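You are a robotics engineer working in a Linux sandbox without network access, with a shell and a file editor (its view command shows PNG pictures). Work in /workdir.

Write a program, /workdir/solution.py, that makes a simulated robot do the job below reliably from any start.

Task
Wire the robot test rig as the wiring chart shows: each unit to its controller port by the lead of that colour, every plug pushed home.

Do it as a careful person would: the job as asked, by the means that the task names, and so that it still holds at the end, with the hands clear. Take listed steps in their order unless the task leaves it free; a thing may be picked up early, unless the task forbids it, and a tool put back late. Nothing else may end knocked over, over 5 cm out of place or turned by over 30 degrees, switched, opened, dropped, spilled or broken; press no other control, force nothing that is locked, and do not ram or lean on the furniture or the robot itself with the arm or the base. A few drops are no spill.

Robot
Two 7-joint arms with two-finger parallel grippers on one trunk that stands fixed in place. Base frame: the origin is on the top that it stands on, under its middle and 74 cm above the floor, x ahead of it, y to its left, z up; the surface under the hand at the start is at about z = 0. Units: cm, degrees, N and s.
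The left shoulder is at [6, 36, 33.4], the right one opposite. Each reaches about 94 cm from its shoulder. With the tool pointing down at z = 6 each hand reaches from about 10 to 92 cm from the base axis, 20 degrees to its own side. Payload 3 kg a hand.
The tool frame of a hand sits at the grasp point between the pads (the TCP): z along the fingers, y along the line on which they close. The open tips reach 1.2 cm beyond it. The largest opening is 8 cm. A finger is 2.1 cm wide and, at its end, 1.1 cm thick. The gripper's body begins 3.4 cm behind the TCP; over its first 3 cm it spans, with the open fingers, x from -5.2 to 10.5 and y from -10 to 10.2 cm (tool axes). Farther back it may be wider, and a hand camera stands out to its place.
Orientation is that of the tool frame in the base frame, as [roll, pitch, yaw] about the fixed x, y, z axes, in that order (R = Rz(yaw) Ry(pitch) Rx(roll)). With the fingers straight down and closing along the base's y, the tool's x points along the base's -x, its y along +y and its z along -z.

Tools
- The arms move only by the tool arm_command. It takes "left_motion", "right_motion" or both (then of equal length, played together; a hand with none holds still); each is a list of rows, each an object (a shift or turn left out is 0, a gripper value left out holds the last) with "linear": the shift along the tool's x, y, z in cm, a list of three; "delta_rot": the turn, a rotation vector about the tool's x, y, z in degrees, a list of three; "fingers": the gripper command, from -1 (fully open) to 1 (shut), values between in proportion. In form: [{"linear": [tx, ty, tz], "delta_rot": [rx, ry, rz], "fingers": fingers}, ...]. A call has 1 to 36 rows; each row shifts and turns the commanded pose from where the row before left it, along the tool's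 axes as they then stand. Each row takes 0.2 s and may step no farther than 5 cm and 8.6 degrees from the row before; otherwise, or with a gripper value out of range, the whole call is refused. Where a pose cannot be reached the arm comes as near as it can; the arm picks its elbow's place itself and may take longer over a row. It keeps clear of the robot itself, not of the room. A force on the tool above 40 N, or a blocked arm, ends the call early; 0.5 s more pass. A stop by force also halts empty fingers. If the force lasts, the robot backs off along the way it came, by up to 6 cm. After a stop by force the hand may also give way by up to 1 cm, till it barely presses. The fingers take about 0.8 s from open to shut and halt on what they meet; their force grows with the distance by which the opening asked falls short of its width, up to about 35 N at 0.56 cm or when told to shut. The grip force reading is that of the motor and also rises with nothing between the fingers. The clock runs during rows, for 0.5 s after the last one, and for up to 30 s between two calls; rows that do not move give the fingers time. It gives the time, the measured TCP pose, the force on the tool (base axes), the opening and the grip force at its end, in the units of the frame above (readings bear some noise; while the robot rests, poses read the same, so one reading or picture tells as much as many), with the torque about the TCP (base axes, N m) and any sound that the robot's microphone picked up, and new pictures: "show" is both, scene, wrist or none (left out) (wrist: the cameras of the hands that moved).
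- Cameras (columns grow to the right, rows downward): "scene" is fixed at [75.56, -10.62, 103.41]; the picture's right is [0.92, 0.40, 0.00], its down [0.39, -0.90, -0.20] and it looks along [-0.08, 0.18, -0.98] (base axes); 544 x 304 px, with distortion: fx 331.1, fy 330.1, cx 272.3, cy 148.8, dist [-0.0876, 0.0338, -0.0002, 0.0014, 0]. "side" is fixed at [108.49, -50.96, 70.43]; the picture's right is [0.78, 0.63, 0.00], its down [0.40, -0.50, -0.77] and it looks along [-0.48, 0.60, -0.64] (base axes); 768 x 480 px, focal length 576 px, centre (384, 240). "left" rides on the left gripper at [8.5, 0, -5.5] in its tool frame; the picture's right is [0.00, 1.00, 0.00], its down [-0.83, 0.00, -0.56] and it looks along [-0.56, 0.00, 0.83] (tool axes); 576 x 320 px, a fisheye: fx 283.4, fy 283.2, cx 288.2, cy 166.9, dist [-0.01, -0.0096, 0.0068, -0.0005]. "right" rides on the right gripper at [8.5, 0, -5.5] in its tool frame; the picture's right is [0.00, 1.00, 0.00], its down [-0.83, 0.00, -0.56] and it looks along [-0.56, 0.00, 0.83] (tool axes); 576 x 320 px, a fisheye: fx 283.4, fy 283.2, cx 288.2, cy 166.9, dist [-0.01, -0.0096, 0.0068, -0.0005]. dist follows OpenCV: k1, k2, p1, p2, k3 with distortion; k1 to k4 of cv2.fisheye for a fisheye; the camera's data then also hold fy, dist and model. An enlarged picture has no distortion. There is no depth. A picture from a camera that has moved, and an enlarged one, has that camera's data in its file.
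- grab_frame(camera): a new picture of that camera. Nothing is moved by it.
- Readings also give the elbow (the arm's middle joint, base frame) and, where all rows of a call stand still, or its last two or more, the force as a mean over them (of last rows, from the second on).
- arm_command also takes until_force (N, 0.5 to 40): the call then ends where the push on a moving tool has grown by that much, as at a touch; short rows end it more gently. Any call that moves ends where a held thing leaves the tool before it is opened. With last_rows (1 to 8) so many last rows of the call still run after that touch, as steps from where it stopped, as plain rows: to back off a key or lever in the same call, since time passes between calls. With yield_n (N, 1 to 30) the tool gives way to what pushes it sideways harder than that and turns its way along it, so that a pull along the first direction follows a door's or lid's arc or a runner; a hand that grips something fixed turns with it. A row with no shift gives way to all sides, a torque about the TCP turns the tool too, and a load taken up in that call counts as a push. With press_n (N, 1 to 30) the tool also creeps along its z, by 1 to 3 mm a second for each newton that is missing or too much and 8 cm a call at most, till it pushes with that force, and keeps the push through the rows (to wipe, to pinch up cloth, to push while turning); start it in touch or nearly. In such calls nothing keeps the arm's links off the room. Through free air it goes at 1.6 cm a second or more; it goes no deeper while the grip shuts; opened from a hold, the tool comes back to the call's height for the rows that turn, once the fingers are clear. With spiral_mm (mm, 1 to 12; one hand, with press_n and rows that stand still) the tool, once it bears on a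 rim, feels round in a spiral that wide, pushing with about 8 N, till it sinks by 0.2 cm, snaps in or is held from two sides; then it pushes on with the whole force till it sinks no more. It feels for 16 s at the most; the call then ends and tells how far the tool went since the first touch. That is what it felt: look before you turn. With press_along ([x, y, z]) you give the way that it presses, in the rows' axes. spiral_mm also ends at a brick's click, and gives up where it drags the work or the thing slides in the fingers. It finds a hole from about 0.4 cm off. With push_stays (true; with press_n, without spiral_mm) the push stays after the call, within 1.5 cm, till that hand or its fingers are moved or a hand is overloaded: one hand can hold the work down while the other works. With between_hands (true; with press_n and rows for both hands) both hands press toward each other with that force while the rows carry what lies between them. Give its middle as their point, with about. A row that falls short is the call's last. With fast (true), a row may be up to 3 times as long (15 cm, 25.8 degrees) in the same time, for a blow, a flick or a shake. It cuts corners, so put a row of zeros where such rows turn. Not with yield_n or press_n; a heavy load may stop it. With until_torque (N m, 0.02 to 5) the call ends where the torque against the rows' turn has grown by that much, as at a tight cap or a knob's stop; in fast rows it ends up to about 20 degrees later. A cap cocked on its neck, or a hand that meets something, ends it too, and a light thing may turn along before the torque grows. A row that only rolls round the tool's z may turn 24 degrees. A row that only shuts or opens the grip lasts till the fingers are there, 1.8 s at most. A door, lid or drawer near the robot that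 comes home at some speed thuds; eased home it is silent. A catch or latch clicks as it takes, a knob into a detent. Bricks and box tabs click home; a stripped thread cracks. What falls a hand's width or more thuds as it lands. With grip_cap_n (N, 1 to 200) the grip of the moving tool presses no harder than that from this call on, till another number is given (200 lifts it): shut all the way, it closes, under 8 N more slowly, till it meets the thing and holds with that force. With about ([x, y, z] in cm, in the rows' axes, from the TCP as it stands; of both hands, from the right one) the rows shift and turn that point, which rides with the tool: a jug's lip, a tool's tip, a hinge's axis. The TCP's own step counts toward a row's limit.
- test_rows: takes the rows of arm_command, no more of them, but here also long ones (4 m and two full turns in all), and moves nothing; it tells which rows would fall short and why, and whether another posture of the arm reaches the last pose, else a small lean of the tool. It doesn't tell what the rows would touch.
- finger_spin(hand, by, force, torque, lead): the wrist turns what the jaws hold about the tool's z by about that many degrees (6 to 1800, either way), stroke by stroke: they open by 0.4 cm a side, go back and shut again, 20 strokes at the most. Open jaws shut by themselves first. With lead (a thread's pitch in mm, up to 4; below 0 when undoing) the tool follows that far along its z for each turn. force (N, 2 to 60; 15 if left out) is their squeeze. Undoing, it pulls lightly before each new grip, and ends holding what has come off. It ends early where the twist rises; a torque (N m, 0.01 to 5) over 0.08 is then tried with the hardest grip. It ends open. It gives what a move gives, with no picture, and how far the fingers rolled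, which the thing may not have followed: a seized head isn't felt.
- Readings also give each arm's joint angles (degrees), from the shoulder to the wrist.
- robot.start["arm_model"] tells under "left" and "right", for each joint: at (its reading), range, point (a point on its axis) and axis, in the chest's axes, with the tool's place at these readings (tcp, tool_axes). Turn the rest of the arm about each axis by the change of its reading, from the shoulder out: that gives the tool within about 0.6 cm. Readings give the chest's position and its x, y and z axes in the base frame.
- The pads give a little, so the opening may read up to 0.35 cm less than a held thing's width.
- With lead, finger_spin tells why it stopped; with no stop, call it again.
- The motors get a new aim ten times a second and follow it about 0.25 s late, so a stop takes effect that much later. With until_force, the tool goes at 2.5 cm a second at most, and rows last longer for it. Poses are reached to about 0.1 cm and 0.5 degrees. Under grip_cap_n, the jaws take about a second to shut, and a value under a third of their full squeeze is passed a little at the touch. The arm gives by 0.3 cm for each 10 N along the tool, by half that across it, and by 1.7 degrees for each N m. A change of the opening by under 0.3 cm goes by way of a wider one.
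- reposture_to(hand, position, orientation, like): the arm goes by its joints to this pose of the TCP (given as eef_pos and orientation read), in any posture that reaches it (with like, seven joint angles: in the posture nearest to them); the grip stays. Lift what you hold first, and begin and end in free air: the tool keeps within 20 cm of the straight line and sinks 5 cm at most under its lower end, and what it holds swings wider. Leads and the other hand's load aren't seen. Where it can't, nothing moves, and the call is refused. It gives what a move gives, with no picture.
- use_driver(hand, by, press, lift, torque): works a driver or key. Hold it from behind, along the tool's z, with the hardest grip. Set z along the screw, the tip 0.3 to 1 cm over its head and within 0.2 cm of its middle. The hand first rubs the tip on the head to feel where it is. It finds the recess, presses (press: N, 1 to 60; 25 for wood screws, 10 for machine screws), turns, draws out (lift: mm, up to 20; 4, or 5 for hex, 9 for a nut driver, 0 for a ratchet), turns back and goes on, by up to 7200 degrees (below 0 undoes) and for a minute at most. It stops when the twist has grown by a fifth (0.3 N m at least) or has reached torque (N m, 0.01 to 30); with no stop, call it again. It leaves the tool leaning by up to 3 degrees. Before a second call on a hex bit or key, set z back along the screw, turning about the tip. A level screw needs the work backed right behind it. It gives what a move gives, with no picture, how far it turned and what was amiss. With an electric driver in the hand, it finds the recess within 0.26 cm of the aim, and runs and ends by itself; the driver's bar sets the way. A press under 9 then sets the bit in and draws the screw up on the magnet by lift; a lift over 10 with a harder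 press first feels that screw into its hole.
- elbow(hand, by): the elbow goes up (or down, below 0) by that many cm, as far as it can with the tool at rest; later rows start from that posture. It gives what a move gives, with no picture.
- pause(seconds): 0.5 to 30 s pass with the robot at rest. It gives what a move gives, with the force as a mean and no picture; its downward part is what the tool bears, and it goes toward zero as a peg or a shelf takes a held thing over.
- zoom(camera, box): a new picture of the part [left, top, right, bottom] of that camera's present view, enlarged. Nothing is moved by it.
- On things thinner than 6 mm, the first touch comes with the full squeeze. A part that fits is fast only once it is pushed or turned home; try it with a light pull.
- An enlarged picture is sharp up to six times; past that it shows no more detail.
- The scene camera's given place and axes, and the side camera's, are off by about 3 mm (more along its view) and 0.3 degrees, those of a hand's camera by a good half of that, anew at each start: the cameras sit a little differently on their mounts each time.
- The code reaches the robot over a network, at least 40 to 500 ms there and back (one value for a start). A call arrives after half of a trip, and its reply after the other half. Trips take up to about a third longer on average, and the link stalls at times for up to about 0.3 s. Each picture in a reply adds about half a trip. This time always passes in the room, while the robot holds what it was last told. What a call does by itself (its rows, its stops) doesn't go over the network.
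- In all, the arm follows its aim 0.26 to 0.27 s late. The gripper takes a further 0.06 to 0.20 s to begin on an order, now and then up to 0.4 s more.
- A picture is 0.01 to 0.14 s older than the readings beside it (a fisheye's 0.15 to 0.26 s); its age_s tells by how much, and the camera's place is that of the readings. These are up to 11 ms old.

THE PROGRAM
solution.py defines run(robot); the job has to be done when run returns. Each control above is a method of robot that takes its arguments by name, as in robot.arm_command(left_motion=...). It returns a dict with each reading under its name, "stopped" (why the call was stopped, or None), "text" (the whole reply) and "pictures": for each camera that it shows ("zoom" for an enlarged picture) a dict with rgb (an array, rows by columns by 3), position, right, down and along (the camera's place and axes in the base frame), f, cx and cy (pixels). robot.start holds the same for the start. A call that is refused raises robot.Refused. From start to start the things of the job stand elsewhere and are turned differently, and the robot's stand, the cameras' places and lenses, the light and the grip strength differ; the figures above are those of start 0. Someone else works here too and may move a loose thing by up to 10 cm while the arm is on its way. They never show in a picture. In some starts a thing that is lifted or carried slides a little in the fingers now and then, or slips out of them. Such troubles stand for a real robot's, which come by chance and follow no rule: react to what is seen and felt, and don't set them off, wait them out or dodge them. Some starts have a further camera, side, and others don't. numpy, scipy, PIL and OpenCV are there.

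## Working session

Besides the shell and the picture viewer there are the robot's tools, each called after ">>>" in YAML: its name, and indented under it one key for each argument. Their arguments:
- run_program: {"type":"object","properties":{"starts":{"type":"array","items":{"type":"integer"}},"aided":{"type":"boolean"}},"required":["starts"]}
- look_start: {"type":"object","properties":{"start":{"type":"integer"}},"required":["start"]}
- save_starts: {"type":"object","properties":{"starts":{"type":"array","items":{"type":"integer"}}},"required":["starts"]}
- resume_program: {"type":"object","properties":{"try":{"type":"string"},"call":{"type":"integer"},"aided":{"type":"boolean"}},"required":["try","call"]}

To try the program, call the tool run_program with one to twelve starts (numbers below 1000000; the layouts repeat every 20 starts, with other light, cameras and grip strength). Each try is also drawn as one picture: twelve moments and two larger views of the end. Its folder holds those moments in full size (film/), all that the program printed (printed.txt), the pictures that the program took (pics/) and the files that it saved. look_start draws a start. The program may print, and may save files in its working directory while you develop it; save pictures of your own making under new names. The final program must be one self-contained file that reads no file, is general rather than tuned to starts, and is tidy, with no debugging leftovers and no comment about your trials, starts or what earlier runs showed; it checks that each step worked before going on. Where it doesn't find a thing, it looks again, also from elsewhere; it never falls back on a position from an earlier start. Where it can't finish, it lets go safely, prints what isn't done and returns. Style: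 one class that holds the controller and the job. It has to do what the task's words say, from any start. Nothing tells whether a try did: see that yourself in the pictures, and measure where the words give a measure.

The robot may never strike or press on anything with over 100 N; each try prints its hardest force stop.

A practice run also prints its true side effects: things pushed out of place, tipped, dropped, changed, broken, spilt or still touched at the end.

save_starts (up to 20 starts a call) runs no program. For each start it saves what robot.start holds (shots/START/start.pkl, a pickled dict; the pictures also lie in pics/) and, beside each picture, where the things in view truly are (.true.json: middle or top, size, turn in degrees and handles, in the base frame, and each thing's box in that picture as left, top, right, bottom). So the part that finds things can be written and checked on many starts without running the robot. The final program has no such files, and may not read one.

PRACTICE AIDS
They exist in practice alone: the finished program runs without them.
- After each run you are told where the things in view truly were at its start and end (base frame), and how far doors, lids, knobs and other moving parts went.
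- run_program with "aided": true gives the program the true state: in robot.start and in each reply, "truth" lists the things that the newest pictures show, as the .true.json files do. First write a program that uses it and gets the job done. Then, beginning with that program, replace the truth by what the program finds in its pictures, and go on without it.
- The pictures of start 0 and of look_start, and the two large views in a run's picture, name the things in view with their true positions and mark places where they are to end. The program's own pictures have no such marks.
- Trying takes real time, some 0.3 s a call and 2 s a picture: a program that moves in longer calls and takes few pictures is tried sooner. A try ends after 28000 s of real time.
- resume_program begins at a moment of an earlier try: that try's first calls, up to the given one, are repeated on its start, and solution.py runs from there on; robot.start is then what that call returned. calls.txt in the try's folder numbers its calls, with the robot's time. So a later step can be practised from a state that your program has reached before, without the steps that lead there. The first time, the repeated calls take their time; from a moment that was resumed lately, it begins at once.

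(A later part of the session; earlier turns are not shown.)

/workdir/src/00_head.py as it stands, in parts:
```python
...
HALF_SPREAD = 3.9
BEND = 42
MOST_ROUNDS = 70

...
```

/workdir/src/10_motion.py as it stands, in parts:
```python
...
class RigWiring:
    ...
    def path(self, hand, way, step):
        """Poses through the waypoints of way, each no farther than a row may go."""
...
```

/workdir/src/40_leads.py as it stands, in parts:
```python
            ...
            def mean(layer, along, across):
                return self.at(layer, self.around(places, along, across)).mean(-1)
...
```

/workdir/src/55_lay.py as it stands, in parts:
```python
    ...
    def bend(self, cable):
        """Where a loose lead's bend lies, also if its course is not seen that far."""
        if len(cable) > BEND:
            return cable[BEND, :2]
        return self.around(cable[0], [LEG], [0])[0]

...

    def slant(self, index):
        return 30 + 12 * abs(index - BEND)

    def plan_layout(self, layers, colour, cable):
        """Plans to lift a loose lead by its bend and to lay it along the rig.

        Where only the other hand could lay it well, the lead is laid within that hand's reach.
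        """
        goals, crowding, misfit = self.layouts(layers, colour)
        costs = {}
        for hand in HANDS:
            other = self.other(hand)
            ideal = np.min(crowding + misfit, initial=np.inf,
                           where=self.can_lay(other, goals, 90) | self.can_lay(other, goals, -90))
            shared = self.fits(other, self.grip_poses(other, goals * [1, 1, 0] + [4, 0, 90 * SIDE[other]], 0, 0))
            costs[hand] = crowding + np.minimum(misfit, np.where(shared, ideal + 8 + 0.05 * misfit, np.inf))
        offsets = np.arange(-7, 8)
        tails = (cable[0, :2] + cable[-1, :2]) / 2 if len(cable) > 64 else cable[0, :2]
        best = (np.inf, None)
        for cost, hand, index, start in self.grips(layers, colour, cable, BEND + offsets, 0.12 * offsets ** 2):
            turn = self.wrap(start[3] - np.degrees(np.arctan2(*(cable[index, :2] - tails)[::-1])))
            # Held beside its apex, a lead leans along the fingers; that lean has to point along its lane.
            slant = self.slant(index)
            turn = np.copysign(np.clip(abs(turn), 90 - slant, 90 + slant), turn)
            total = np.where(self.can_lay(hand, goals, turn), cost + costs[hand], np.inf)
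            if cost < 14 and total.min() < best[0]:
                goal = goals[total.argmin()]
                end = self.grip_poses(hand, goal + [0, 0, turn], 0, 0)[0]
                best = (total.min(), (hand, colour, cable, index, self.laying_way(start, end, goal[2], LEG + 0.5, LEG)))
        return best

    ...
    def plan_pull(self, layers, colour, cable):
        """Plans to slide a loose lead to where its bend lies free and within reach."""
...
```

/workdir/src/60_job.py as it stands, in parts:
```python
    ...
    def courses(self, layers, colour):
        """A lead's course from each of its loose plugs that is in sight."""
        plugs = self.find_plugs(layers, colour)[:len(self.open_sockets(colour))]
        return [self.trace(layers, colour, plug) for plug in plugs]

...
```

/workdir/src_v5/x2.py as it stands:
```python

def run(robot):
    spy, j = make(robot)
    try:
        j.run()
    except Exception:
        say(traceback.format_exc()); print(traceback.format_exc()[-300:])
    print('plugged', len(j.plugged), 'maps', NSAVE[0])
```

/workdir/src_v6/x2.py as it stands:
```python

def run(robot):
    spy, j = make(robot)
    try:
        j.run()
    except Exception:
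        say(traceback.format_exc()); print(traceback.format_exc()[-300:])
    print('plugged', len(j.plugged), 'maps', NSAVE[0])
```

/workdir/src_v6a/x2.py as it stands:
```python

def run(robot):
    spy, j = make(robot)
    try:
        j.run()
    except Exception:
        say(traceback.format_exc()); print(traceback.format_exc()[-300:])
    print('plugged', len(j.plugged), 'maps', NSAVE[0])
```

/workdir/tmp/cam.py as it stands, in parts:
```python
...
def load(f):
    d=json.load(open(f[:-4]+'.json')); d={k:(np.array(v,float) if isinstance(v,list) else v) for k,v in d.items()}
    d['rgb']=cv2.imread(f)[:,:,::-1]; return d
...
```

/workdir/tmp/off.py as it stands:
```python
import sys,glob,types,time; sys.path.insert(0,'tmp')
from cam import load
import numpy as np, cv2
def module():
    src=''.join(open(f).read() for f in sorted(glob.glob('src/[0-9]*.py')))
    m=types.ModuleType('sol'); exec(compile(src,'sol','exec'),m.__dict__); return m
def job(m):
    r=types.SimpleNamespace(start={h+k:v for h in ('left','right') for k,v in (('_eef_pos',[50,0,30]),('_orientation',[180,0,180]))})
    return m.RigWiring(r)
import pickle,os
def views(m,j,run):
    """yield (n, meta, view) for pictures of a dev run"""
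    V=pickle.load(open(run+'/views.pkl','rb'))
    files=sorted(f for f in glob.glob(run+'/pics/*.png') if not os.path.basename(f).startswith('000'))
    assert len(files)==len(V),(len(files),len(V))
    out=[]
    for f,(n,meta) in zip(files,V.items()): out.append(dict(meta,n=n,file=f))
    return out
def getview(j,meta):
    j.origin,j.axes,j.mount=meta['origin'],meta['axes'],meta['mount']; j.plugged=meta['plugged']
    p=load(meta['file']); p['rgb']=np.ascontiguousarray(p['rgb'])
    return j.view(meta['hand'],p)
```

```bash
cd /workdir; cat > tmp/ex.py <<'E'
import re,glob,sys,numpy as np
def nums(s): return np.array([float(x) for x in re.findall(r'-?\d+\.?\d*(?:e-?\d+)?',s)])
wrap=lambda d:(d+180)%360-180
for f in sorted(glob.glob(f'runs/{sys.argv[1]}_start*/log.txt')):
    L=open(f).read().split('\n')
    for i,l in enumerate(L):
        if l.startswith('note SHIFT') and re.search('left|right',l): idx=nums(l)[0]
        if l.startswith('==') and '[' in l: pl=nums(l[l.find('['):]).reshape(-1,3)
        if l.startswith('exp') and ' hang ' in l:
            ex=[x for x in L[i:i+12] if x.startswith('exp')][:3]
            if len(ex)<3: continue
            P=[nums(re.search(r'\[.*?\]',x).group(0)) for x in ex]
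            O=nums(l.split(' O ')[1])
            T=[np.array([nums(c) for c in re.findall(r"'centre': (\[.*?\])",x)]).reshape(-1,3)-O for x in ex]
            ahead=P[2][:2]-P[0][:2]; goal=np.degrees(np.arctan2(ahead[1],ahead[0])); ahead/=np.linalg.norm(ahead); lat=np.array([-ahead[1],ahead[0]])
            s=f'{f[9:17]} {l.split()[1]} {l.split()[3]:6} idx {idx} goal {goal:4.0f} turn {wrap(P[2][3]-goal):5.0f} '
            for p,t in zip(P,T):
                s+=' | '+' '.join(f'({(q[:2]-p[:2])@ahead:.0f},{(q[:2]-p[:2])@lat:.0f},z{q[2]:.0f})' for q in t)
            print(s, 'maxx', np.round(max([q[0] for t in T for q in t],default=0),1))
E
python3 tmp/ex.py 023; grep -h -B3 -A4 "40 N\|above 40\|too high\|exceed" runs/023_start146/log.txt | cut -c1-250 | head -30; grep -c TROUBLE runs/023_*/log.txt; grep TROUBLE runs/023_*/log.txt | cut -c1-200
```

```text
start122 new white  idx 17.5 goal  -95 turn    29  | (-4,-3,z9) (5,1,z2) | (-9,-2,z2) (-11,-1,z1) | (-15,-3,z1) (-16,-1,z1) maxx 19.9
start122 old yellow idx 22.0 goal  -95 turn   -84  | (1,-3,z5) (0,4,z6) | (-11,-3,z1) (-10,5,z1) | (-18,-4,z1) (-18,5,z1) maxx 25.3
start122 new blue   idx 24.0 goal   95 turn    65  | (-2,-5,z7) (2,2,z3) | (-9,-5,z2) (-9,3,z1) | (-17,-5,z1) (-18,3,z1) maxx 26.9
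start123 new white  idx 17.5 goal   95 turn    30  | (-5,-2,z9) (2,2,z2) | (-9,-4,z2) (-10,2,z1) | (-16,-3,z1) (-17,2,z1) maxx 23.9
start123 old yellow idx 17.5 goal  -95 turn   -60  | (7,-0,z2) (-2,4,z8) | (-8,3,z1) (-7,4,z2) | (-17,4,z1) (-14,5,z1) maxx 25.2
start123 new red    idx 24.5 goal  -95 turn    44  | (-4,-3,z8) (0,3,z3) | (-11,-4,z2) (-11,2,z1) | (-17,-4,z1) (-17,2,z1) maxx 20.9
start123 new red    idx 22.0 goal  -80 turn    80  | (0,-4,z6) (2,3,z5) | (-8,-5,z1) (-10,3,z1) | (-18,-5,z1) (-18,4,z1) maxx 20.8
start133 new green  idx 17.5 goal   95 turn   -19  | (6,-1,z2) (-5,2,z9) | (-12,-0,z1) (-9,1,z2) | (-16,-0,z1) (-16,1,z1) maxx 20.3
start133 old yellow idx 17.5 goal  -95 turn    60  | (-2,-5,z10) (7,4,z2) | (-7,-5,z2) (-8,4,z2) | (-14,-6,z1) (-19,1,z1) maxx 22.5
start133 new white  idx 18.0 goal   95 turn    25  | (-5,-2,z9) (1,1,z2) | (-9,-3,z2) (-10,1,z1) | (-16,-3,z1) (-16,1,z1) maxx 23.5
start133 new white  idx 18.5 goal   95 turn  -132  | (-2,-4,z8) (2,1,z3) | (-9,-4,z2) (-9,1,z1) | (-17,-4,z1) (-17,1,z1) maxx 24.7
start136 new yellow idx 17.5 goal  -95 turn    11  | (-5,-2,z9) (-0,-1,z2) | (-9,-0,z2) (-11,-1,z1) | (-16,-0,z1) (-18,-2,z1) maxx 19.0
start136 old yellow idx 22.0 goal  -95 turn   120  | (2,-1,z4) (-1,4,z6) | (-9,-1,z1) (-10,4,z1) | (-16,-1,z1) (-19,4,z1) maxx 23.6
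start136 new red    idx 24.5 goal  -80 turn    17  | (-1,2,z2) (-6,-1,z10) | (-11,1,z1) (-8,-2,z2) | (-17,1,z1) (-16,-2,z1) maxx 18.2
start136 new white  idx 17.5 goal   95 turn    28  | (-6,-2,z9) (-2,1,z2) | (-9,-3,z2) (-12,1,z1) | (-16,-3,z1) (-17,1,z1) maxx 23.6
start136 new blue   idx 24.0 goal   95 turn    74  | (-1,-4,z7) (2,3,z3) | (-9,-5,z1) (-11,2,z1) | (-17,-6,z1) (-18,2,z1) maxx 26.9
start143 new white  idx 17.5 goal   95 turn    29  | (-5,-2,z9) (1,3,z2) | (-8,-4,z2) (-10,3,z1) | (-15,-3,z1) (-17,3,z1) maxx 24.2
start143 old yellow idx 17.5 goal  -95 turn   -60  | (7,0,z2) (-3,5,z10) | (-0,12,z1) (-7,5,z2) | (-9,12,z1) (-14,6,z1) maxx 31.9
start143 new yellow idx 21.5 goal  -95 turn    91  | (1,-3,z4) (1,4,z6) | (-12,-3,z1) (-8,4,z1) | (-18,-3,z1) (-17,4,z1) maxx 23.9
start143 new yellow idx 20.5 goal  -95 turn   111  | (2,-3,z5) (-0,3,z6) | (-8,-4,z1) (-8,3,z1) | (-17,-4,z1) (-17,2,z1) maxx 23.7
start143 new red    idx 24.5 goal  -95 turn    43  | (-3,-4,z8) (0,2,z3) | (-10,-4,z2) (-12,2,z1) | (-17,-4,z1) (-17,2,z1) maxx 21.5
start143 old red    idx 22.5 goal  -95 turn    73  | (-1,-5,z6) (2,2,z4) | (-9,-5,z1) (-11,3,z1) | (-18,-5,z1) (-18,3,z1) maxx 26.2
start146 new green  idx 17.5 goal   95 turn   -19  | (5,-2,z2) (-4,2,z9) | (-8,-2,z1) (-8,1,z2) | (-16,-1,z1) (-16,2,z1) maxx 21.0
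start146 old blue   idx 19.5 goal  -95 turn    60  | (-3,-5,z7) (-1,2,z3) | (-9,-5,z2) (-11,2,z1) | (-16,-6,z1) (-17,2,z1) maxx 21.1
start146 new yellow idx 24.0 goal  -80 turn   -69  | (2,-2,z4) (-2,3,z7) | (-10,-2,z1) (-10,5,z2) | (-18,-2,z1) (-17,5,z1) maxx 26.1
start147 new white  idx 23.5 goal   95 turn    61  | (-3,-4,z7) (0,2,z3) | (-10,-5,z2) (-11,1,z1) | (-17,-5,z1) (-18,2,z1) maxx 26.1
start147 old blue   idx 17.5 goal   95 turn   -60  | (8,-2,z2) (-2,5,z9) | (-5,-3,z1) (-8,4,z2) | (-19,1,z1) (-14,5,z1) maxx 23.4
start147 new green  idx 17.5 goal   95 turn   -20  | (8,-0,z2) (-4,2,z10) | (-7,2,z1) (-8,-0,z2) | (-16,3,z1) (-15,1,z1) maxx 19.8
start147 new yellow idx 17.5 goal   95 turn    16  | (-5,-1,z10) (2,-4,z2) | (-8,-2,z2) (-11,-5,z1) | (-15,-2,z1) (-15,-4,z1) maxx 26.5
start233 new green  idx 17.5 goal   95 turn   -19  | (8,-3,z2) (-4,2,z9) | (-3,-15,z-1) (-8,2,z2) | (-12,-15,z-2) (-15,1,z1) maxx 34.0
start233 old green  idx 21.0 goal   95 turn   -88  | (1,-5,z6) (1,3,z6) | (-8,-5,z1) (-8,4,z1) | (-17,-5,z1) (-17,4,z1) maxx 23.5
start233 new yellow idx 17.5 goal  -95 turn     9  | (-5,-1,z10) (6,2,z2) | (-8,-3,z2) (-11,-6,z1) | (-15,-3,z1) (-17,-5,z1) maxx 19.5
start233 new white  idx 24.5 goal   80 turn    54  | (-3,-4,z8) (2,1,z3) | (-10,-5,z2) (-8,1,z1) | (-17,-6,z1) (-17,1,z1) maxx 22.7
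#260 t=655 r4 [ 23.19 -28.95   3.02  -1.18   0.  ] err[-0.01 -0.06 -4.25] F[-0.1, 0.1, -0.2] w1.64  
#261 t=656 r5 [ 23.22 -28.83   1.81  -1.18   0.1 ] err[ 0.06  0.09 -1.26] F[-0.2, -0.2, 0.6] w1.64 {'until_force': 4} 
#262 t=658 r7 [ 23.2  -28.87   1.3   -1.18   0.1 ] err[ 0.03  0.02 -0.46] F[0.1, -0.2, 0.7] w1.64 {'until_force': 4} 
#263 t=659 r2 [ 23.14 -28.87   1.26  -1.18   0.1 ] err[-0.04  0.02  0.01] F[-0.7, -0.3, -0.1] w0.92  STOP row 1 (right hand): the force on the tool passed its limit at 40 N (the readings are from after the stop)
TROUBLE stopped in row 1 (right hand): the force on the tool passed its limit at 40 N (the readings are from after the stop); the commanded pose is now the measured one
#264 t=660 r2 [ 23.15 -28.87   1.27  -1.18   0.1 ] err[0.01 0.   0.01] F[0.6, -0.1, 0.3] w0.92 {'until_force': 5} 
#265 t=661 r3 [ 23.16 -28.85   2.33  -1.18   0.1 ] err[0.02 0.02 1.07] F[0.1, 0.2, 0.2] w0.92 {'until_force': 5} 
#266 t=662 r2 [ 23.15 -28.86   2.4   -1.18   0.1 ] err[0.   0.01 0.02] F[0.1, 0.2, -1.0] w2.33  
#267 t=667 r8 [ 23.15 -28.86  10.95  -1.18   0.1 ] err[0.   0.   8.56] F[0.1, 0.0, 0.3] w2.33 {'until_force': 5} 
runs/023_start122/log.txt:0
runs/023_start123/log.txt:0
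runs/023_start133/log.txt:1
runs/023_start136/log.txt:0
runs/023_start143/log.txt:1
runs/023_start146/log.txt:1
runs/023_start147/log.txt:1
runs/023_start233/log.txt:2
runs/023_start133/log.txt:TROUBLE seat adopt white 4 None False
runs/023_start143/log.txt:TROUBLE stopped in row 13 (right hand): the held thing left the tool; the commanded pose is now the measured one
runs/023_start146/log.txt:TROUBLE stopped in row 1 (right hand): the force on the tool passed its limit at 40 N (the readings are from after the stop); the commanded pose is now the measured one
runs/023_start147/log.txt:TROUBLE seat adopt green 10 None False
runs/023_start233/log.txt:TROUBLE the grip missed
runs/023_start233/log.txt:TROUBLE seat adopt white 4 None False
```

```bash
cd /workdir; python3 - <<'E'
import re,glob
for f in sorted(glob.glob('runs/01[1268]_start*/log.txt')+glob.glob('runs/023*/log.txt')):
    L=open(f).read().split('\n')
    eq=[i for i,l in enumerate(L) if l.startswith('==')]
    for n,(a,b) in enumerate(zip(eq,eq[1:])):
        seg=L[a:b]
        if any('SHIFT pull' in l for l in seg):
            print(f[5:17],n+1,L[a][:70],'|',[l[11:60] for l in seg if l.startswith('note SHIFT')][-2:],[l[:50] for l in seg if l.startswith('TROUBLE')],'\n      ->',L[b][:70],[l[11:40] for l in L[b:b+12] if l.startswith('note SHIFT')][:3])
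E
cat tmp/pl.py; cat tmp/pm.py
```

```text
012_start120 22 == blue [  0.99  13.39 -37.41] [ 0.79  1.38 33.64] | ['pull  38.3', 'left 17.0 [ 17.84  -0.29 -23.41]'] ['TROUBLE stopped in row 5 (left hand): the force on'] 
      -> == blue [  2.06  11.47 -37.89] [ 1.    1.64 20.79] ['layout  999', 'pull  -5.8', 'pull  24.6']
012_start120 23 == blue [  2.06  11.47 -37.89] [ 1.    1.64 20.79] | ['pull  24.6', 'left 14.5 [ 16.71  -1.13 -30.89]'] ['TROUBLE stopped in row 6 (left hand): the force on'] 
      -> == blue [1.02 2.05 7.04] [  3.84   8.47 -37.83] ['layout  3.9', 'right 21.0 [  19.15  -21.01 -']
012_start122 18 == green [18.91 30.3  -4.19] [18.55 24.5  -3.52] | ['pull  -1.1', 'left 12.0 [14.88 29.48 -0.69]'] [] 
      -> == green [12.11 24.92 -6.38] [ 5.86 30.21  7.14] ['layout  4.6', 'left 21.0 [ 20.48  29.89 192.']
012_start123 20 == white [-0.13 13.95  2.1 ] | ['pull  -0.8', 'left 11.0 [13.79 11.05 12.6 ]'] ['TROUBLE stopped in row 3 (left hand): the force on'] 
      -> == white [13.56 -0.84 75.37] [-0.54 14.64 -0.59] []
012_start125 8 == blue [ 27.47  -9.58 116.87] [ 18.92 -12.24 105.29] | ['pull  -1.4', 'left 6.0 [ 20.28  -2.47 -71.21]'] [] 
      -> == blue [ 27.29  -9.44 113.11] [ 22.02  -8.08 110.19] ['swing  34.2', 'layout  15.2', 'right 20.5 [  20.4   -36.12 -']
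012_start130 8 == red [ 12.46 -36.52 115.01] [  4.35 -33.16  83.58] | ['pull  -5.3', 'left 13.0 [ 13.12 -19.12  17.08]'] ['TROUBLE the cable is no longer there'] 
      -> == red [ 12.48 -36.61 115.08] [  4.33 -33.28  83.08] ['layout  999', 'pull  0.7', 'pull  -4.2']
012_start130 9 == red [ 12.48 -36.61 115.08] [  4.33 -33.28  83.08] | ['pull  -4.2', 'left 11.0 [ 11.42 -20.48  -0.92]'] [] 
      -> == red [ 12.13 -36.25  99.67] [  6.79 -28.65  76.5 ] ['layout  999', 'pull  -1.0', 'pull  28.9']
012_start130 10 == red [ 12.13 -36.25  99.67] [  6.79 -28.65  76.5 ] | ['pull  28.9', 'right 5.5 [ 11.24 -24.82 -83.83]'] [] 
      -> == red [  6.96 -28.24  71.55] [ 11.62 -30.33  98.44] ['layout  999', 'pull  40.2', 'pull  15.5']
012_start130 11 == red [  6.96 -28.24  71.55] [ 11.62 -30.33  98.44] | ['pull  15.5', 'right 5.5 [ 10.91 -18.88 -88.56]'] [] 
      -> == red [  8.63 -24.85  74.1 ] [ 12.06 -17.02  -7.06] ['layout  10.1', 'right 18.0 [ 16.39 -16.7   19']
012_start130 13 == red [ 13.61 -29.96 131.65] | ['pull  -0.5', 'left 17.0 [ 17.25 -19.77  37.15]'] ['TROUBLE the cable is no longer there'] 
      -> == green [  2.86  23.63 -10.19] [  4.43  29.38 -14.49] ['layout  13.0', 'left 22.0 [ 20.36  24.13 172.']
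012_start130 29 == red [ 14.01 -29.53 129.06] | ['pull  36.2', 'left 17.0 [ 17.99 -19.83  38.06]'] ['TROUBLE the cable is no longer there'] 
      -> == red [ 13.87 -29.52 128.1 ] [  9.28 -24.02 -48.15] ['layout  999', 'pull  12.9', 'pull  17.3']
012_start130 31 == red [ 13.95 -29.38 130.07] [ 11.24 -27.19 112.28] | ['pull  17.3', 'left 14.0 [ 15.2  -21.37  49.57]'] ['TROUBLE the cable is no longer there'] 
      -> == red [ 13.94 -29.5  128.6 ] [  9.31 -24.09 -46.8 ] ['layout  999', 'pull  29.5', 'pull  38.7']
012_start130 33 == red [ 13.93 -29.42 129.25] [ 11.25 -27.19 112.2 ] | ['pull  38.7', 'left 5.0 [ 13.77 -29.55 -50.75]'] ['TROUBLE the grip missed'] 
      -> == red [ 14.19 -29.26 131.15] ['layout  999', 'pull  45.8', 'left 5.0 [ 13.95 -29.46 -52.3']
012_start130 34 == red [ 14.19 -29.26 131.15] | ['pull  45.8', 'left 5.0 [ 13.95 -29.46 -52.35]'] [] 
      -> == red [ 17.2  -33.22 127.23] [ 15.55 -36.07 108.77] ['swing  33.5', 'swing  15.2', 'left 10.0 [ 18.92 -29.62 109.']
012_start130 36 == red [ 23.87 -35.28 146.26] [ 22.66 -38.87 123.65] | ['pull  8.6', 'left 10.5 [ 17.91 -35.71  88.65]'] [] 
      -> == red [ 22.45 -44.95 125.25] [ 20.4 -39.9 -81.7] ['swing  94.5', 'swing  4.8', 'right 8.5 [ 13.34 -36.32 -89.']
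012_start130 40 == red [ 23.82 -43.87 131.44] [ 22.42 -40.81 146.64] | ['pull  5.3', 'right 8.5 [ 21.34 -41.38 -52.06]'] [] 
      -> == red [ 26.82 -45.44 148.37] ['layout  5.2', 'left 18.0 [19.18 -6.01 35.  ]']
012_start130 42 == red [ 17.25 -33.42 169.43] [ 15.78 -37.48 149.36] | ['pull  0.5', 'right 1.5 [ 19.49 -36.71 -30.64]'] [] 
      -> == red [ 21.55 -37.01 163.53] [ 17.76 -34.97 152.35] ['layout  1.7', 'left 20.5 [20.18 -4.37 16.83]']
012_start136 8 == purple [ 20.07 -27.15 103.6 ] [ 28.03 -25.37 107.41] | ['pull  -5.5', 'right 16.5 [ 21.44 -19.89 -72.59]'] [] 
      -> == purple [ 20.77 -35.63 114.76] [ 30.08 -33.93 125.72] ['layout  5.3', 'left 23.0 [ 19.32  33.99 155.']
012_start136 12 == red [11.4  8.3 90. ] [ 12.75   7.85 105.87] | ['pull  54.0', 'left 17.5 [ 18.88  27.6  132.  ]'] ['TROUBLE the cable is no longer there'] 
      -> == red [11.5   8.2  90.01] ['layout  999', 'pull  54.0', 'left 17.0 [ 19.06  27.22 132.']
012_start136 13 == red [11.5   8.2  90.01] | ['pull  54.0', 'left 17.0 [ 19.06  27.22 132.01]'] ['TROUBLE the cable is no longer there'] 
      -> == red [ 12.75   7.85 105.56] [ 10.3   10.83 -38.39] ['layout  8.2', 'right 17.5 [  18.55   -2.73 -']
012_start136 20 == green [ 19.21  31.4  -24.39] [ 16.8   26.1  -24.14] | ['pull  -4.2', 'left 16.0 [ 18.17  19.16 -17.14]'] [] 
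      -> == green [ 15.87  38.05 -63.2 ] [  7.62  31.49 -46.43] ['layout  6.2', 'left 21.0 [ 19.35  29.86 203.']
012_start137 17 == blue [17.09  4.45  0.85] [14.72 11.66 -6.37] | ['pull  -2.4', 'left 11.5 [14.56  5.05  7.85]'] [] 
      -> == blue [  3.64   2.76 -12.65] [ 14.89  14.08 -46.14] ['swing  45.1', 'swing  36.0', 'layout  2.7']
012_start139 20 == yellow [ 14.75 -12.86 -14.66] [ 12.78 -18.42 -11.04] | ['pull  -4.0', 'right 17.5 [ 20.59 -23.09 -21.54]'] [] 
      -> == yellow [ 12.68 -10.45 -22.8 ] [  5.7  -14.57 -27.37] ['swing  48.0', 'swing  18.6', 'layout  5.7']
016_start144 13 == yellow [  4.36 -20.68 -24.23] [  6.7  -15.37 -25.17] | ['pull  -1.5', 'right 14.5 [ 16.42 -32.89 -17.23]'] [] 
      -> == yellow [  6.52 -22.94 -52.38] [  8.91 -16.69 -43.95] ['layout  8.2', 'right 20.5 [  21.07  -29.87 -']
016_start146 15 == purple [ 20.46  -1.96 -79.81] [  9.93 -10.47 -81.14] | ['pull  47.3', 'right 10.5 [ 18.32 -16.37 -93.81]'] [] 
      -> == purple [ 10.22 -10.83 -79.17] [ 18.19  -5.85 -80.28] ['layout  999', 'pull  23.0', 'pull  -4.3']
016_start146 16 == purple [ 10.22 -10.83 -79.17] [ 18.19  -5.85 -80.28] | ['pull  -4.3', 'right 11.5 [ 15.51 -21.25 -94.28]'] [] 
      -> == purple [  11.48  -13.85 -124.09] [ 16.68 -10.64 -99.35] ['layout  999', 'pull  999', 'pull  27.8']
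016_start146 17 == purple [  11.48  -13.85 -124.09] [ 16.68 -10.64 -99.35] | ['pull  27.8', 'right 12.0 [  18.15  -22.05 -109.85]'] ['TROUBLE the fingers came down on something'] 
      -> == purple [  11.42  -13.88 -123.93] [  17.23  -10.73 -109.44] ['layout  999', 'pull  999', 'pull  34.1']
016_start146 18 == purple [  11.42  -13.88 -123.93] [  17.23  -10.73 -109.44] | ['pull  34.1', 'right 15.5 [ 18.08 -25.3  -91.94]'] ['TROUBLE the grip missed'] 
      -> == purple [  11.32  -13.81 -119.97] [  17.07  -10.82 -105.26] ['layout  999', 'pull  999', 'pull  34.4']
016_start146 19 == purple [  11.32  -13.81 -119.97] [  17.07  -10.82 -105.26] | ['pull  34.4', 'right 13.5 [  17.97  -23.65 -101.76]'] ['TROUBLE the grip missed'] 
      -> == purple [  11.45  -13.17 -116.52] [  17.62  -10.98 -118.05] ['layout  999', 'pull  999', 'pull  -3.5']
016_start146 20 == purple [  11.45  -13.17 -116.52] [  17.62  -10.98 -118.05] | ['pull  -3.5', 'right 15.0 [  20.7   -24.68 -100.55]'] [] 
      -> == red [12.18  4.64  4.51] [13.23 -0.79  3.15] ['layout  27.0', 'left 17.5 [ 19.14   7.   205.']
016_start150 12 == green [14.78  3.97 86.75] [21.86  1.89 86.72] | ['pull  -6.1', 'left 16.0 [20.19 13.78 90.22]'] [] 
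      -> == green [14.21  1.11 94.82] [21.25 -1.35 95.37] ['swing  21.3', 'layout  13.2', 'left 18.5 [20.02 21.58 20.  ]']
016_start151 15 == yellow [ 17.36 -15.02  10.33] [17.02 -7.64  2.31] | ['pull  -2.5', 'left 14.0 [16.97 -6.62  2.31]'] [] 
      -> == yellow [ 14.27 -18.76  33.48] [  8.19 -16.19  45.87] ['swing  33.1', 'swing  37.7', 'layout  6.4']
016_start151 19 == purple [ 16.3  -24.8    5.17] [ 15.83 -19.3    5.82] | ['pull  -1.7', 'right 15.0 [ 18.19 -23.36   8.67]'] [] 
      -> == purple [  5.77 -18.32   7.28] [  3.24 -25.72  10.67] ['layout  16.8', 'right 20.5 [  24.23    3.88 -']
023_start122 2 == white [ 17.05  -3.57 -71.46] [ 15.54  -3.98 -81.37] | ['pull  -4.1', 'right 16.5 [ 22.71 -13.02 -81.96]'] [] 
      -> == white [ 14.51  -0.48 -84.56] [ 15.64   1.13 -58.61] ['swing  6.9', 'swing  11.4', 'right 5.0 [ 13.29  -6.38 -73.']
023_start122 9 == green [18.89 30.24 -3.55] [18.51 24.49 -4.13] | ['pull  -0.7', 'left 12.0 [14.85 29.41  3.45]'] [] 
      -> == green [ 2.96 28.36  4.27] [ 6.55 19.49 12.14] []
023_start233 8 == yellow [ 20.9  -18.55 -95.01] [ 21.07 -21.89 125.8 ] | ['pull  54.9', 'right 16.5 [ 22.1  -24.89 -88.01]'] [] 
      -> == yellow [ 14.7   -8.73 -51.11] [ 19.1  -9.5 -89.9] ['swing  9.6', 'swing  7.7', 'right 12.0 [ 25.   -20.63 -94']
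from off import *
from lm import render
m=module(); np.set_printoptions(precision=1,suppress=True)
ims=[]
W=dict(red=[0,3],yellow=[1,5],blue=[2,7],white=[4,9],green=[6,10],purple=[8,11])
for run in sys.argv[1:]:
    j=job(m); j.wiring=W
    if '006_' in run:
        ld=lambda h,f: j.view(h,load(run+'/pics/'+f))
        j.set_frame(*j.find_wheels([ld('left','001_left.png'),ld('right','001_right.png')]))
        vs=[ld('left','003_zoom.png'),ld('right','004_zoom.png')]
    else:
        V=[v for v in views(m,j,run) if 'zoom' in v['file'] and 'find_rig' not in v['by'] and 'read_chart' not in v['by']]
        vs=[getview(j,v) for v in V[:2]]
    L=j.draw_map(vs); out=[]; m.say=lambda *a: out.append(f'{a[1][0]}{a[2]}/{a[3]}')
    t0=time.time(); c=j.next_lead(L,list(m.COLOURS)); t1=time.time()
    cab=max(j.courses(L,c),key=len); cost,plan=j.plan_layout(L,c,cab)
    print(run[9:],*out,c,plan[0],plan[3]/2,plan[4],plan[5][0][3].round(),plan[5][-1],f'{t1-t0:.1f}s')
    im=render(m,j,L,[],[cab]); px=lambda p: tuple(((np.array(p[:2])-m.MAP_CORNER)/m.CELL)[::-1].round().astype(int).tolist())
    for a,b in zip(plan[5][:-1],plan[5][1:]): cv2.line(im,px(a),px(b),(255,128,255),2)
    cv2.circle(im,px(plan[5][-1]),6,(255,128,255),-1)
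    cv2.putText(im,run[5:],(5,390),0,1,(255,0,255),2); ims.append(im)
ims+=[ims[0]*0]*(-len(ims)%3)
cv2.imwrite('tmp/m.jpg',cv2.resize(np.vstack([np.hstack(ims[i:i+3]) for i in range(0,len(ims),3)]),None,fx=.45,fy=.45,interpolation=cv2.INTER_AREA),[1,90])
"""replay begin_lead on saved maps: pm.py run:n:colour ..."""
from off import *
from lm import render
m=module(); np.set_printoptions(precision=1,suppress=True); ims=[]
for a in sys.argv[1:]:
    run,n,c=a.split(':'); D=pickle.load(open(f'runs/{run}/map{int(n):02d}.pkl','rb'))
    j=job(m); j.origin,j.axes,j.wiring,j.plugged=D['origin'],D['axes'],D['wiring'],D['plugged']; j.rounds[c]=2
    L={k:v.astype(np.float32)/255 for k,v in D['layers'].items()}
    out=[]; m.say=lambda *a: out.extend(a); m.save=lambda *a:0
    j.plug_in=lambda *a: out.append('PLUG') or True; [setattr(j,'plan_'+nm,(lambda f,nm: lambda *a: (lambda r: out.extend([nm,round(r[0],1)]) or r)(f(*a)))(getattr(j,'plan_'+nm),nm)) for nm in ('layout','pull','swing','shift')]
    so=j.open_sockets(c); t0=time.time()
    plan=j.begin_lead(L,c) if len(so)==2 else j.finish_lead(L,c,so[0])
    print(a,*[str(o).replace('note SHIFT','') for o in out],plan and (plan[0],float(plan[3]/2)),f'{time.time()-t0:.1f}s')
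    im=render(m,j,L,[],[plan[2]] if plan else []); px=lambda p: tuple(((np.array(p[:2])-m.MAP_CORNER)/m.CELL)[::-1].round().astype(int).tolist())
    if plan:
        for p,q in zip(plan[4][:-1],plan[4][1:]): cv2.line(im,px(p),px(q),(255,128,255),2)
        e=plan[4][-1]; cv2.circle(im,px(e),5,(255,128,255),-1); d=j.bearing(e[3])[:2]*2; cv2.line(im,px(e[:2]-d),px(e[:2]+d),(0,0,0),2)
    cv2.putText(im,a,(65,350),0,1,(255,0,255),2); ims.append(im[:370,60:980])
ims+=[ims[0]*0]*(-len(ims)%3)
cv2.imwrite('tmp/m.jpg',cv2.resize(np.vstack([np.hstack(ims[i:i+3]) for i in range(0,len(ims),3)]),None,fx=.55,fy=.55,interpolation=cv2.INTER_AREA),[1,90])
```

```bash
cd /workdir; python3 - <<'E'
def rep(p,*pairs):
    s=open('src/'+p).read()
    for a,b in pairs:
        assert s.count(a)==1,(p,a,s.count(a))
        s=s.replace(a,b)
    open('src/'+p,'w').write(s)
rep('00_head.py',('BEND = 42\n','BEND = 43\n'))
rep('55_lay.py',('''        offsets = np.arange(-7, 8)
''','''        # Held farther from its apex, a lead hangs lopsided, and its lower plug can land off the table.
        offsets = np.arange(-5, 6)
'''),
('''            # Held beside its apex, a lead leans along the fingers; that lean has to point along its lane.
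            slant = self.slant(index)
            turn = np.copysign(np.clip(abs(turn), 90 - slant, 90 + slant), turn)
''','''            turn = np.copysign(np.clip(abs(turn), 45, 135), turn)
'''),
('''    def slant(self, index):
        return 30 + 12 * abs(index - BEND)

''',''))
E
cat > tmp/rl.py <<'E'
import sys; sys.path.insert(0,'tmp')
from off import *
import re
from multiprocessing import Pool
m=module()
def one(a):
    run,n,c,old=a
    D=pickle.load(open(f'{run}/map{n:02d}.pkl','rb'))
    j=job(m); j.origin,j.axes,j.wiring,j.plugged=D['origin'],D['axes'],D['wiring'],D['plugged']; j.rounds[c]=1
    L={k:v.astype(np.float32)/255 for k,v in D['layers'].items()}
    cs=j.courses(L,c)
    if not cs: return (run,n,c,old,None)
    cost,plan=j.plan_layout(L,c,max(cs,key=len))
    if plan: return (run,n,c,old,(round(cost,1),plan[3]/2))
    cost=min(j.plan_pull(L,c,x)[0] for x in cs)
    return (run,n,c,old,('pull',round(cost,1),np.round(j.bend(max(cs,key=len)),1)))
A=[]
for f in sorted(glob.glob('runs/01[26]_start*/log.txt')):
    L=open(f).read().split('\n'); eq=[i for i,l in enumerate(L) if l.startswith('==')]
    for n,(a,b) in enumerate(zip(eq,eq[1:]+[len(L)])):
        notes=[l for l in L[a:b] if l.startswith('note SHIFT')]
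        if len(notes)>1 and 'layout' in notes[-2] and re.search('left|right',notes[-1]):
            A.append((f[:-8],n+1,L[a].split()[1],(float(notes[-2].split()[-1]),float(notes[-1].split()[3]))))
with Pool(4) as p: R=p.map(one,A)
for r in R:
    if r[4] is None or r[4][0]=='pull' or r[4][0]>r[3][0]+5: print(r)
ok=[r for r in R if r[4] and r[4][0]!='pull']
print(len(R),len(ok),np.unique([r[4][1] for r in ok],return_counts=True),np.mean([r[4][0]-r[3][0] for r in ok]))
E
nproc; time OMP_NUM_THREADS=1 python3 tmp/rl.py
```

```text
2multiprocessing.pool.RemoteTraceback: 
"""
Traceback (most recent call last):
  File "/workdir/tmp/rl.py", line 8, in one
    D=pickle.load(open(f'{run}/map{n:02d}.pkl','rb'))
                  ~~~~^^^^^^^^^^^^^^^^^^^^^^^^^^^^^^
FileNotFoundError: [Errno 2] No such file or directory: 'runs/012_start130/map43.pkl'
"""

The above exception was the direct cause of the following exception:

Traceback (most recent call last):
  File "/workdir/tmp/rl.py", line 24, in <module>
    with Pool(4) as p: R=p.map(one,A)
                         ~~~~~^^^^^^^
FileNotFoundError: [Errno 2] No such file or directory: 'runs/012_start130/map43.pkl'

real	2m59.768s
user	5m46.089s
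sys	0m1.184s
```

```bash
cd /workdir; sed -i "s/^with Pool(4) as p/A=[a for a in A if 'start130' not in a[0] and os.path.exists(f'{a[0]}\/map{a[1]:02d}.pkl')]\nwith Pool(2) as p/" tmp/rl.py; time OMP_NUM_THREADS=1 python3 tmp/rl.py
```

```text
('runs/012_start122', 14, 'purple', (28.3, 17.5), ('pull', np.float64(-3.3), array([ 34.4, -27.8])))
('runs/012_start123', 8, 'yellow', (7.5, 17.5), (np.float64(14.3), np.float64(24.0)))
('runs/012_start136', 14, 'red', (8.2, 17.5), ('pull', np.float64(-6.8), array([25.1, -1.7])))
('runs/016_start144', 10, 'green', (4.0, 18.5), (np.float64(9.2), np.float64(19.0)))
('runs/016_start146', 21, 'red', (27.0, 17.5), ('pull', np.float64(-3.7), array([32.6,  4.5])))
('runs/016_start147', 16, 'purple', (20.3, 17.5), ('pull', np.float64(-4.3), array([ 33.1, -28.1])))
('runs/016_start150', 13, 'green', (13.2, 18.5), (np.float64(18.6), np.float64(24.0)))
213 209 (array([19. , 19.5, 20. , 20.5, 21. , 21.5, 22. , 22.5, 23. , 23.5, 24. ]), array([ 3,  6, 14, 13, 71, 16,  8, 61,  8,  5,  4])) 0.6880382775119618
real	2m58.189s
user	5m48.711s
sys	0m0.613s
```

```bash
cd /workdir; rm -rf src_v7; cp -r src src_v7; ./build.sh dev.py x2.py
```

```text
1321 solution.py
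```

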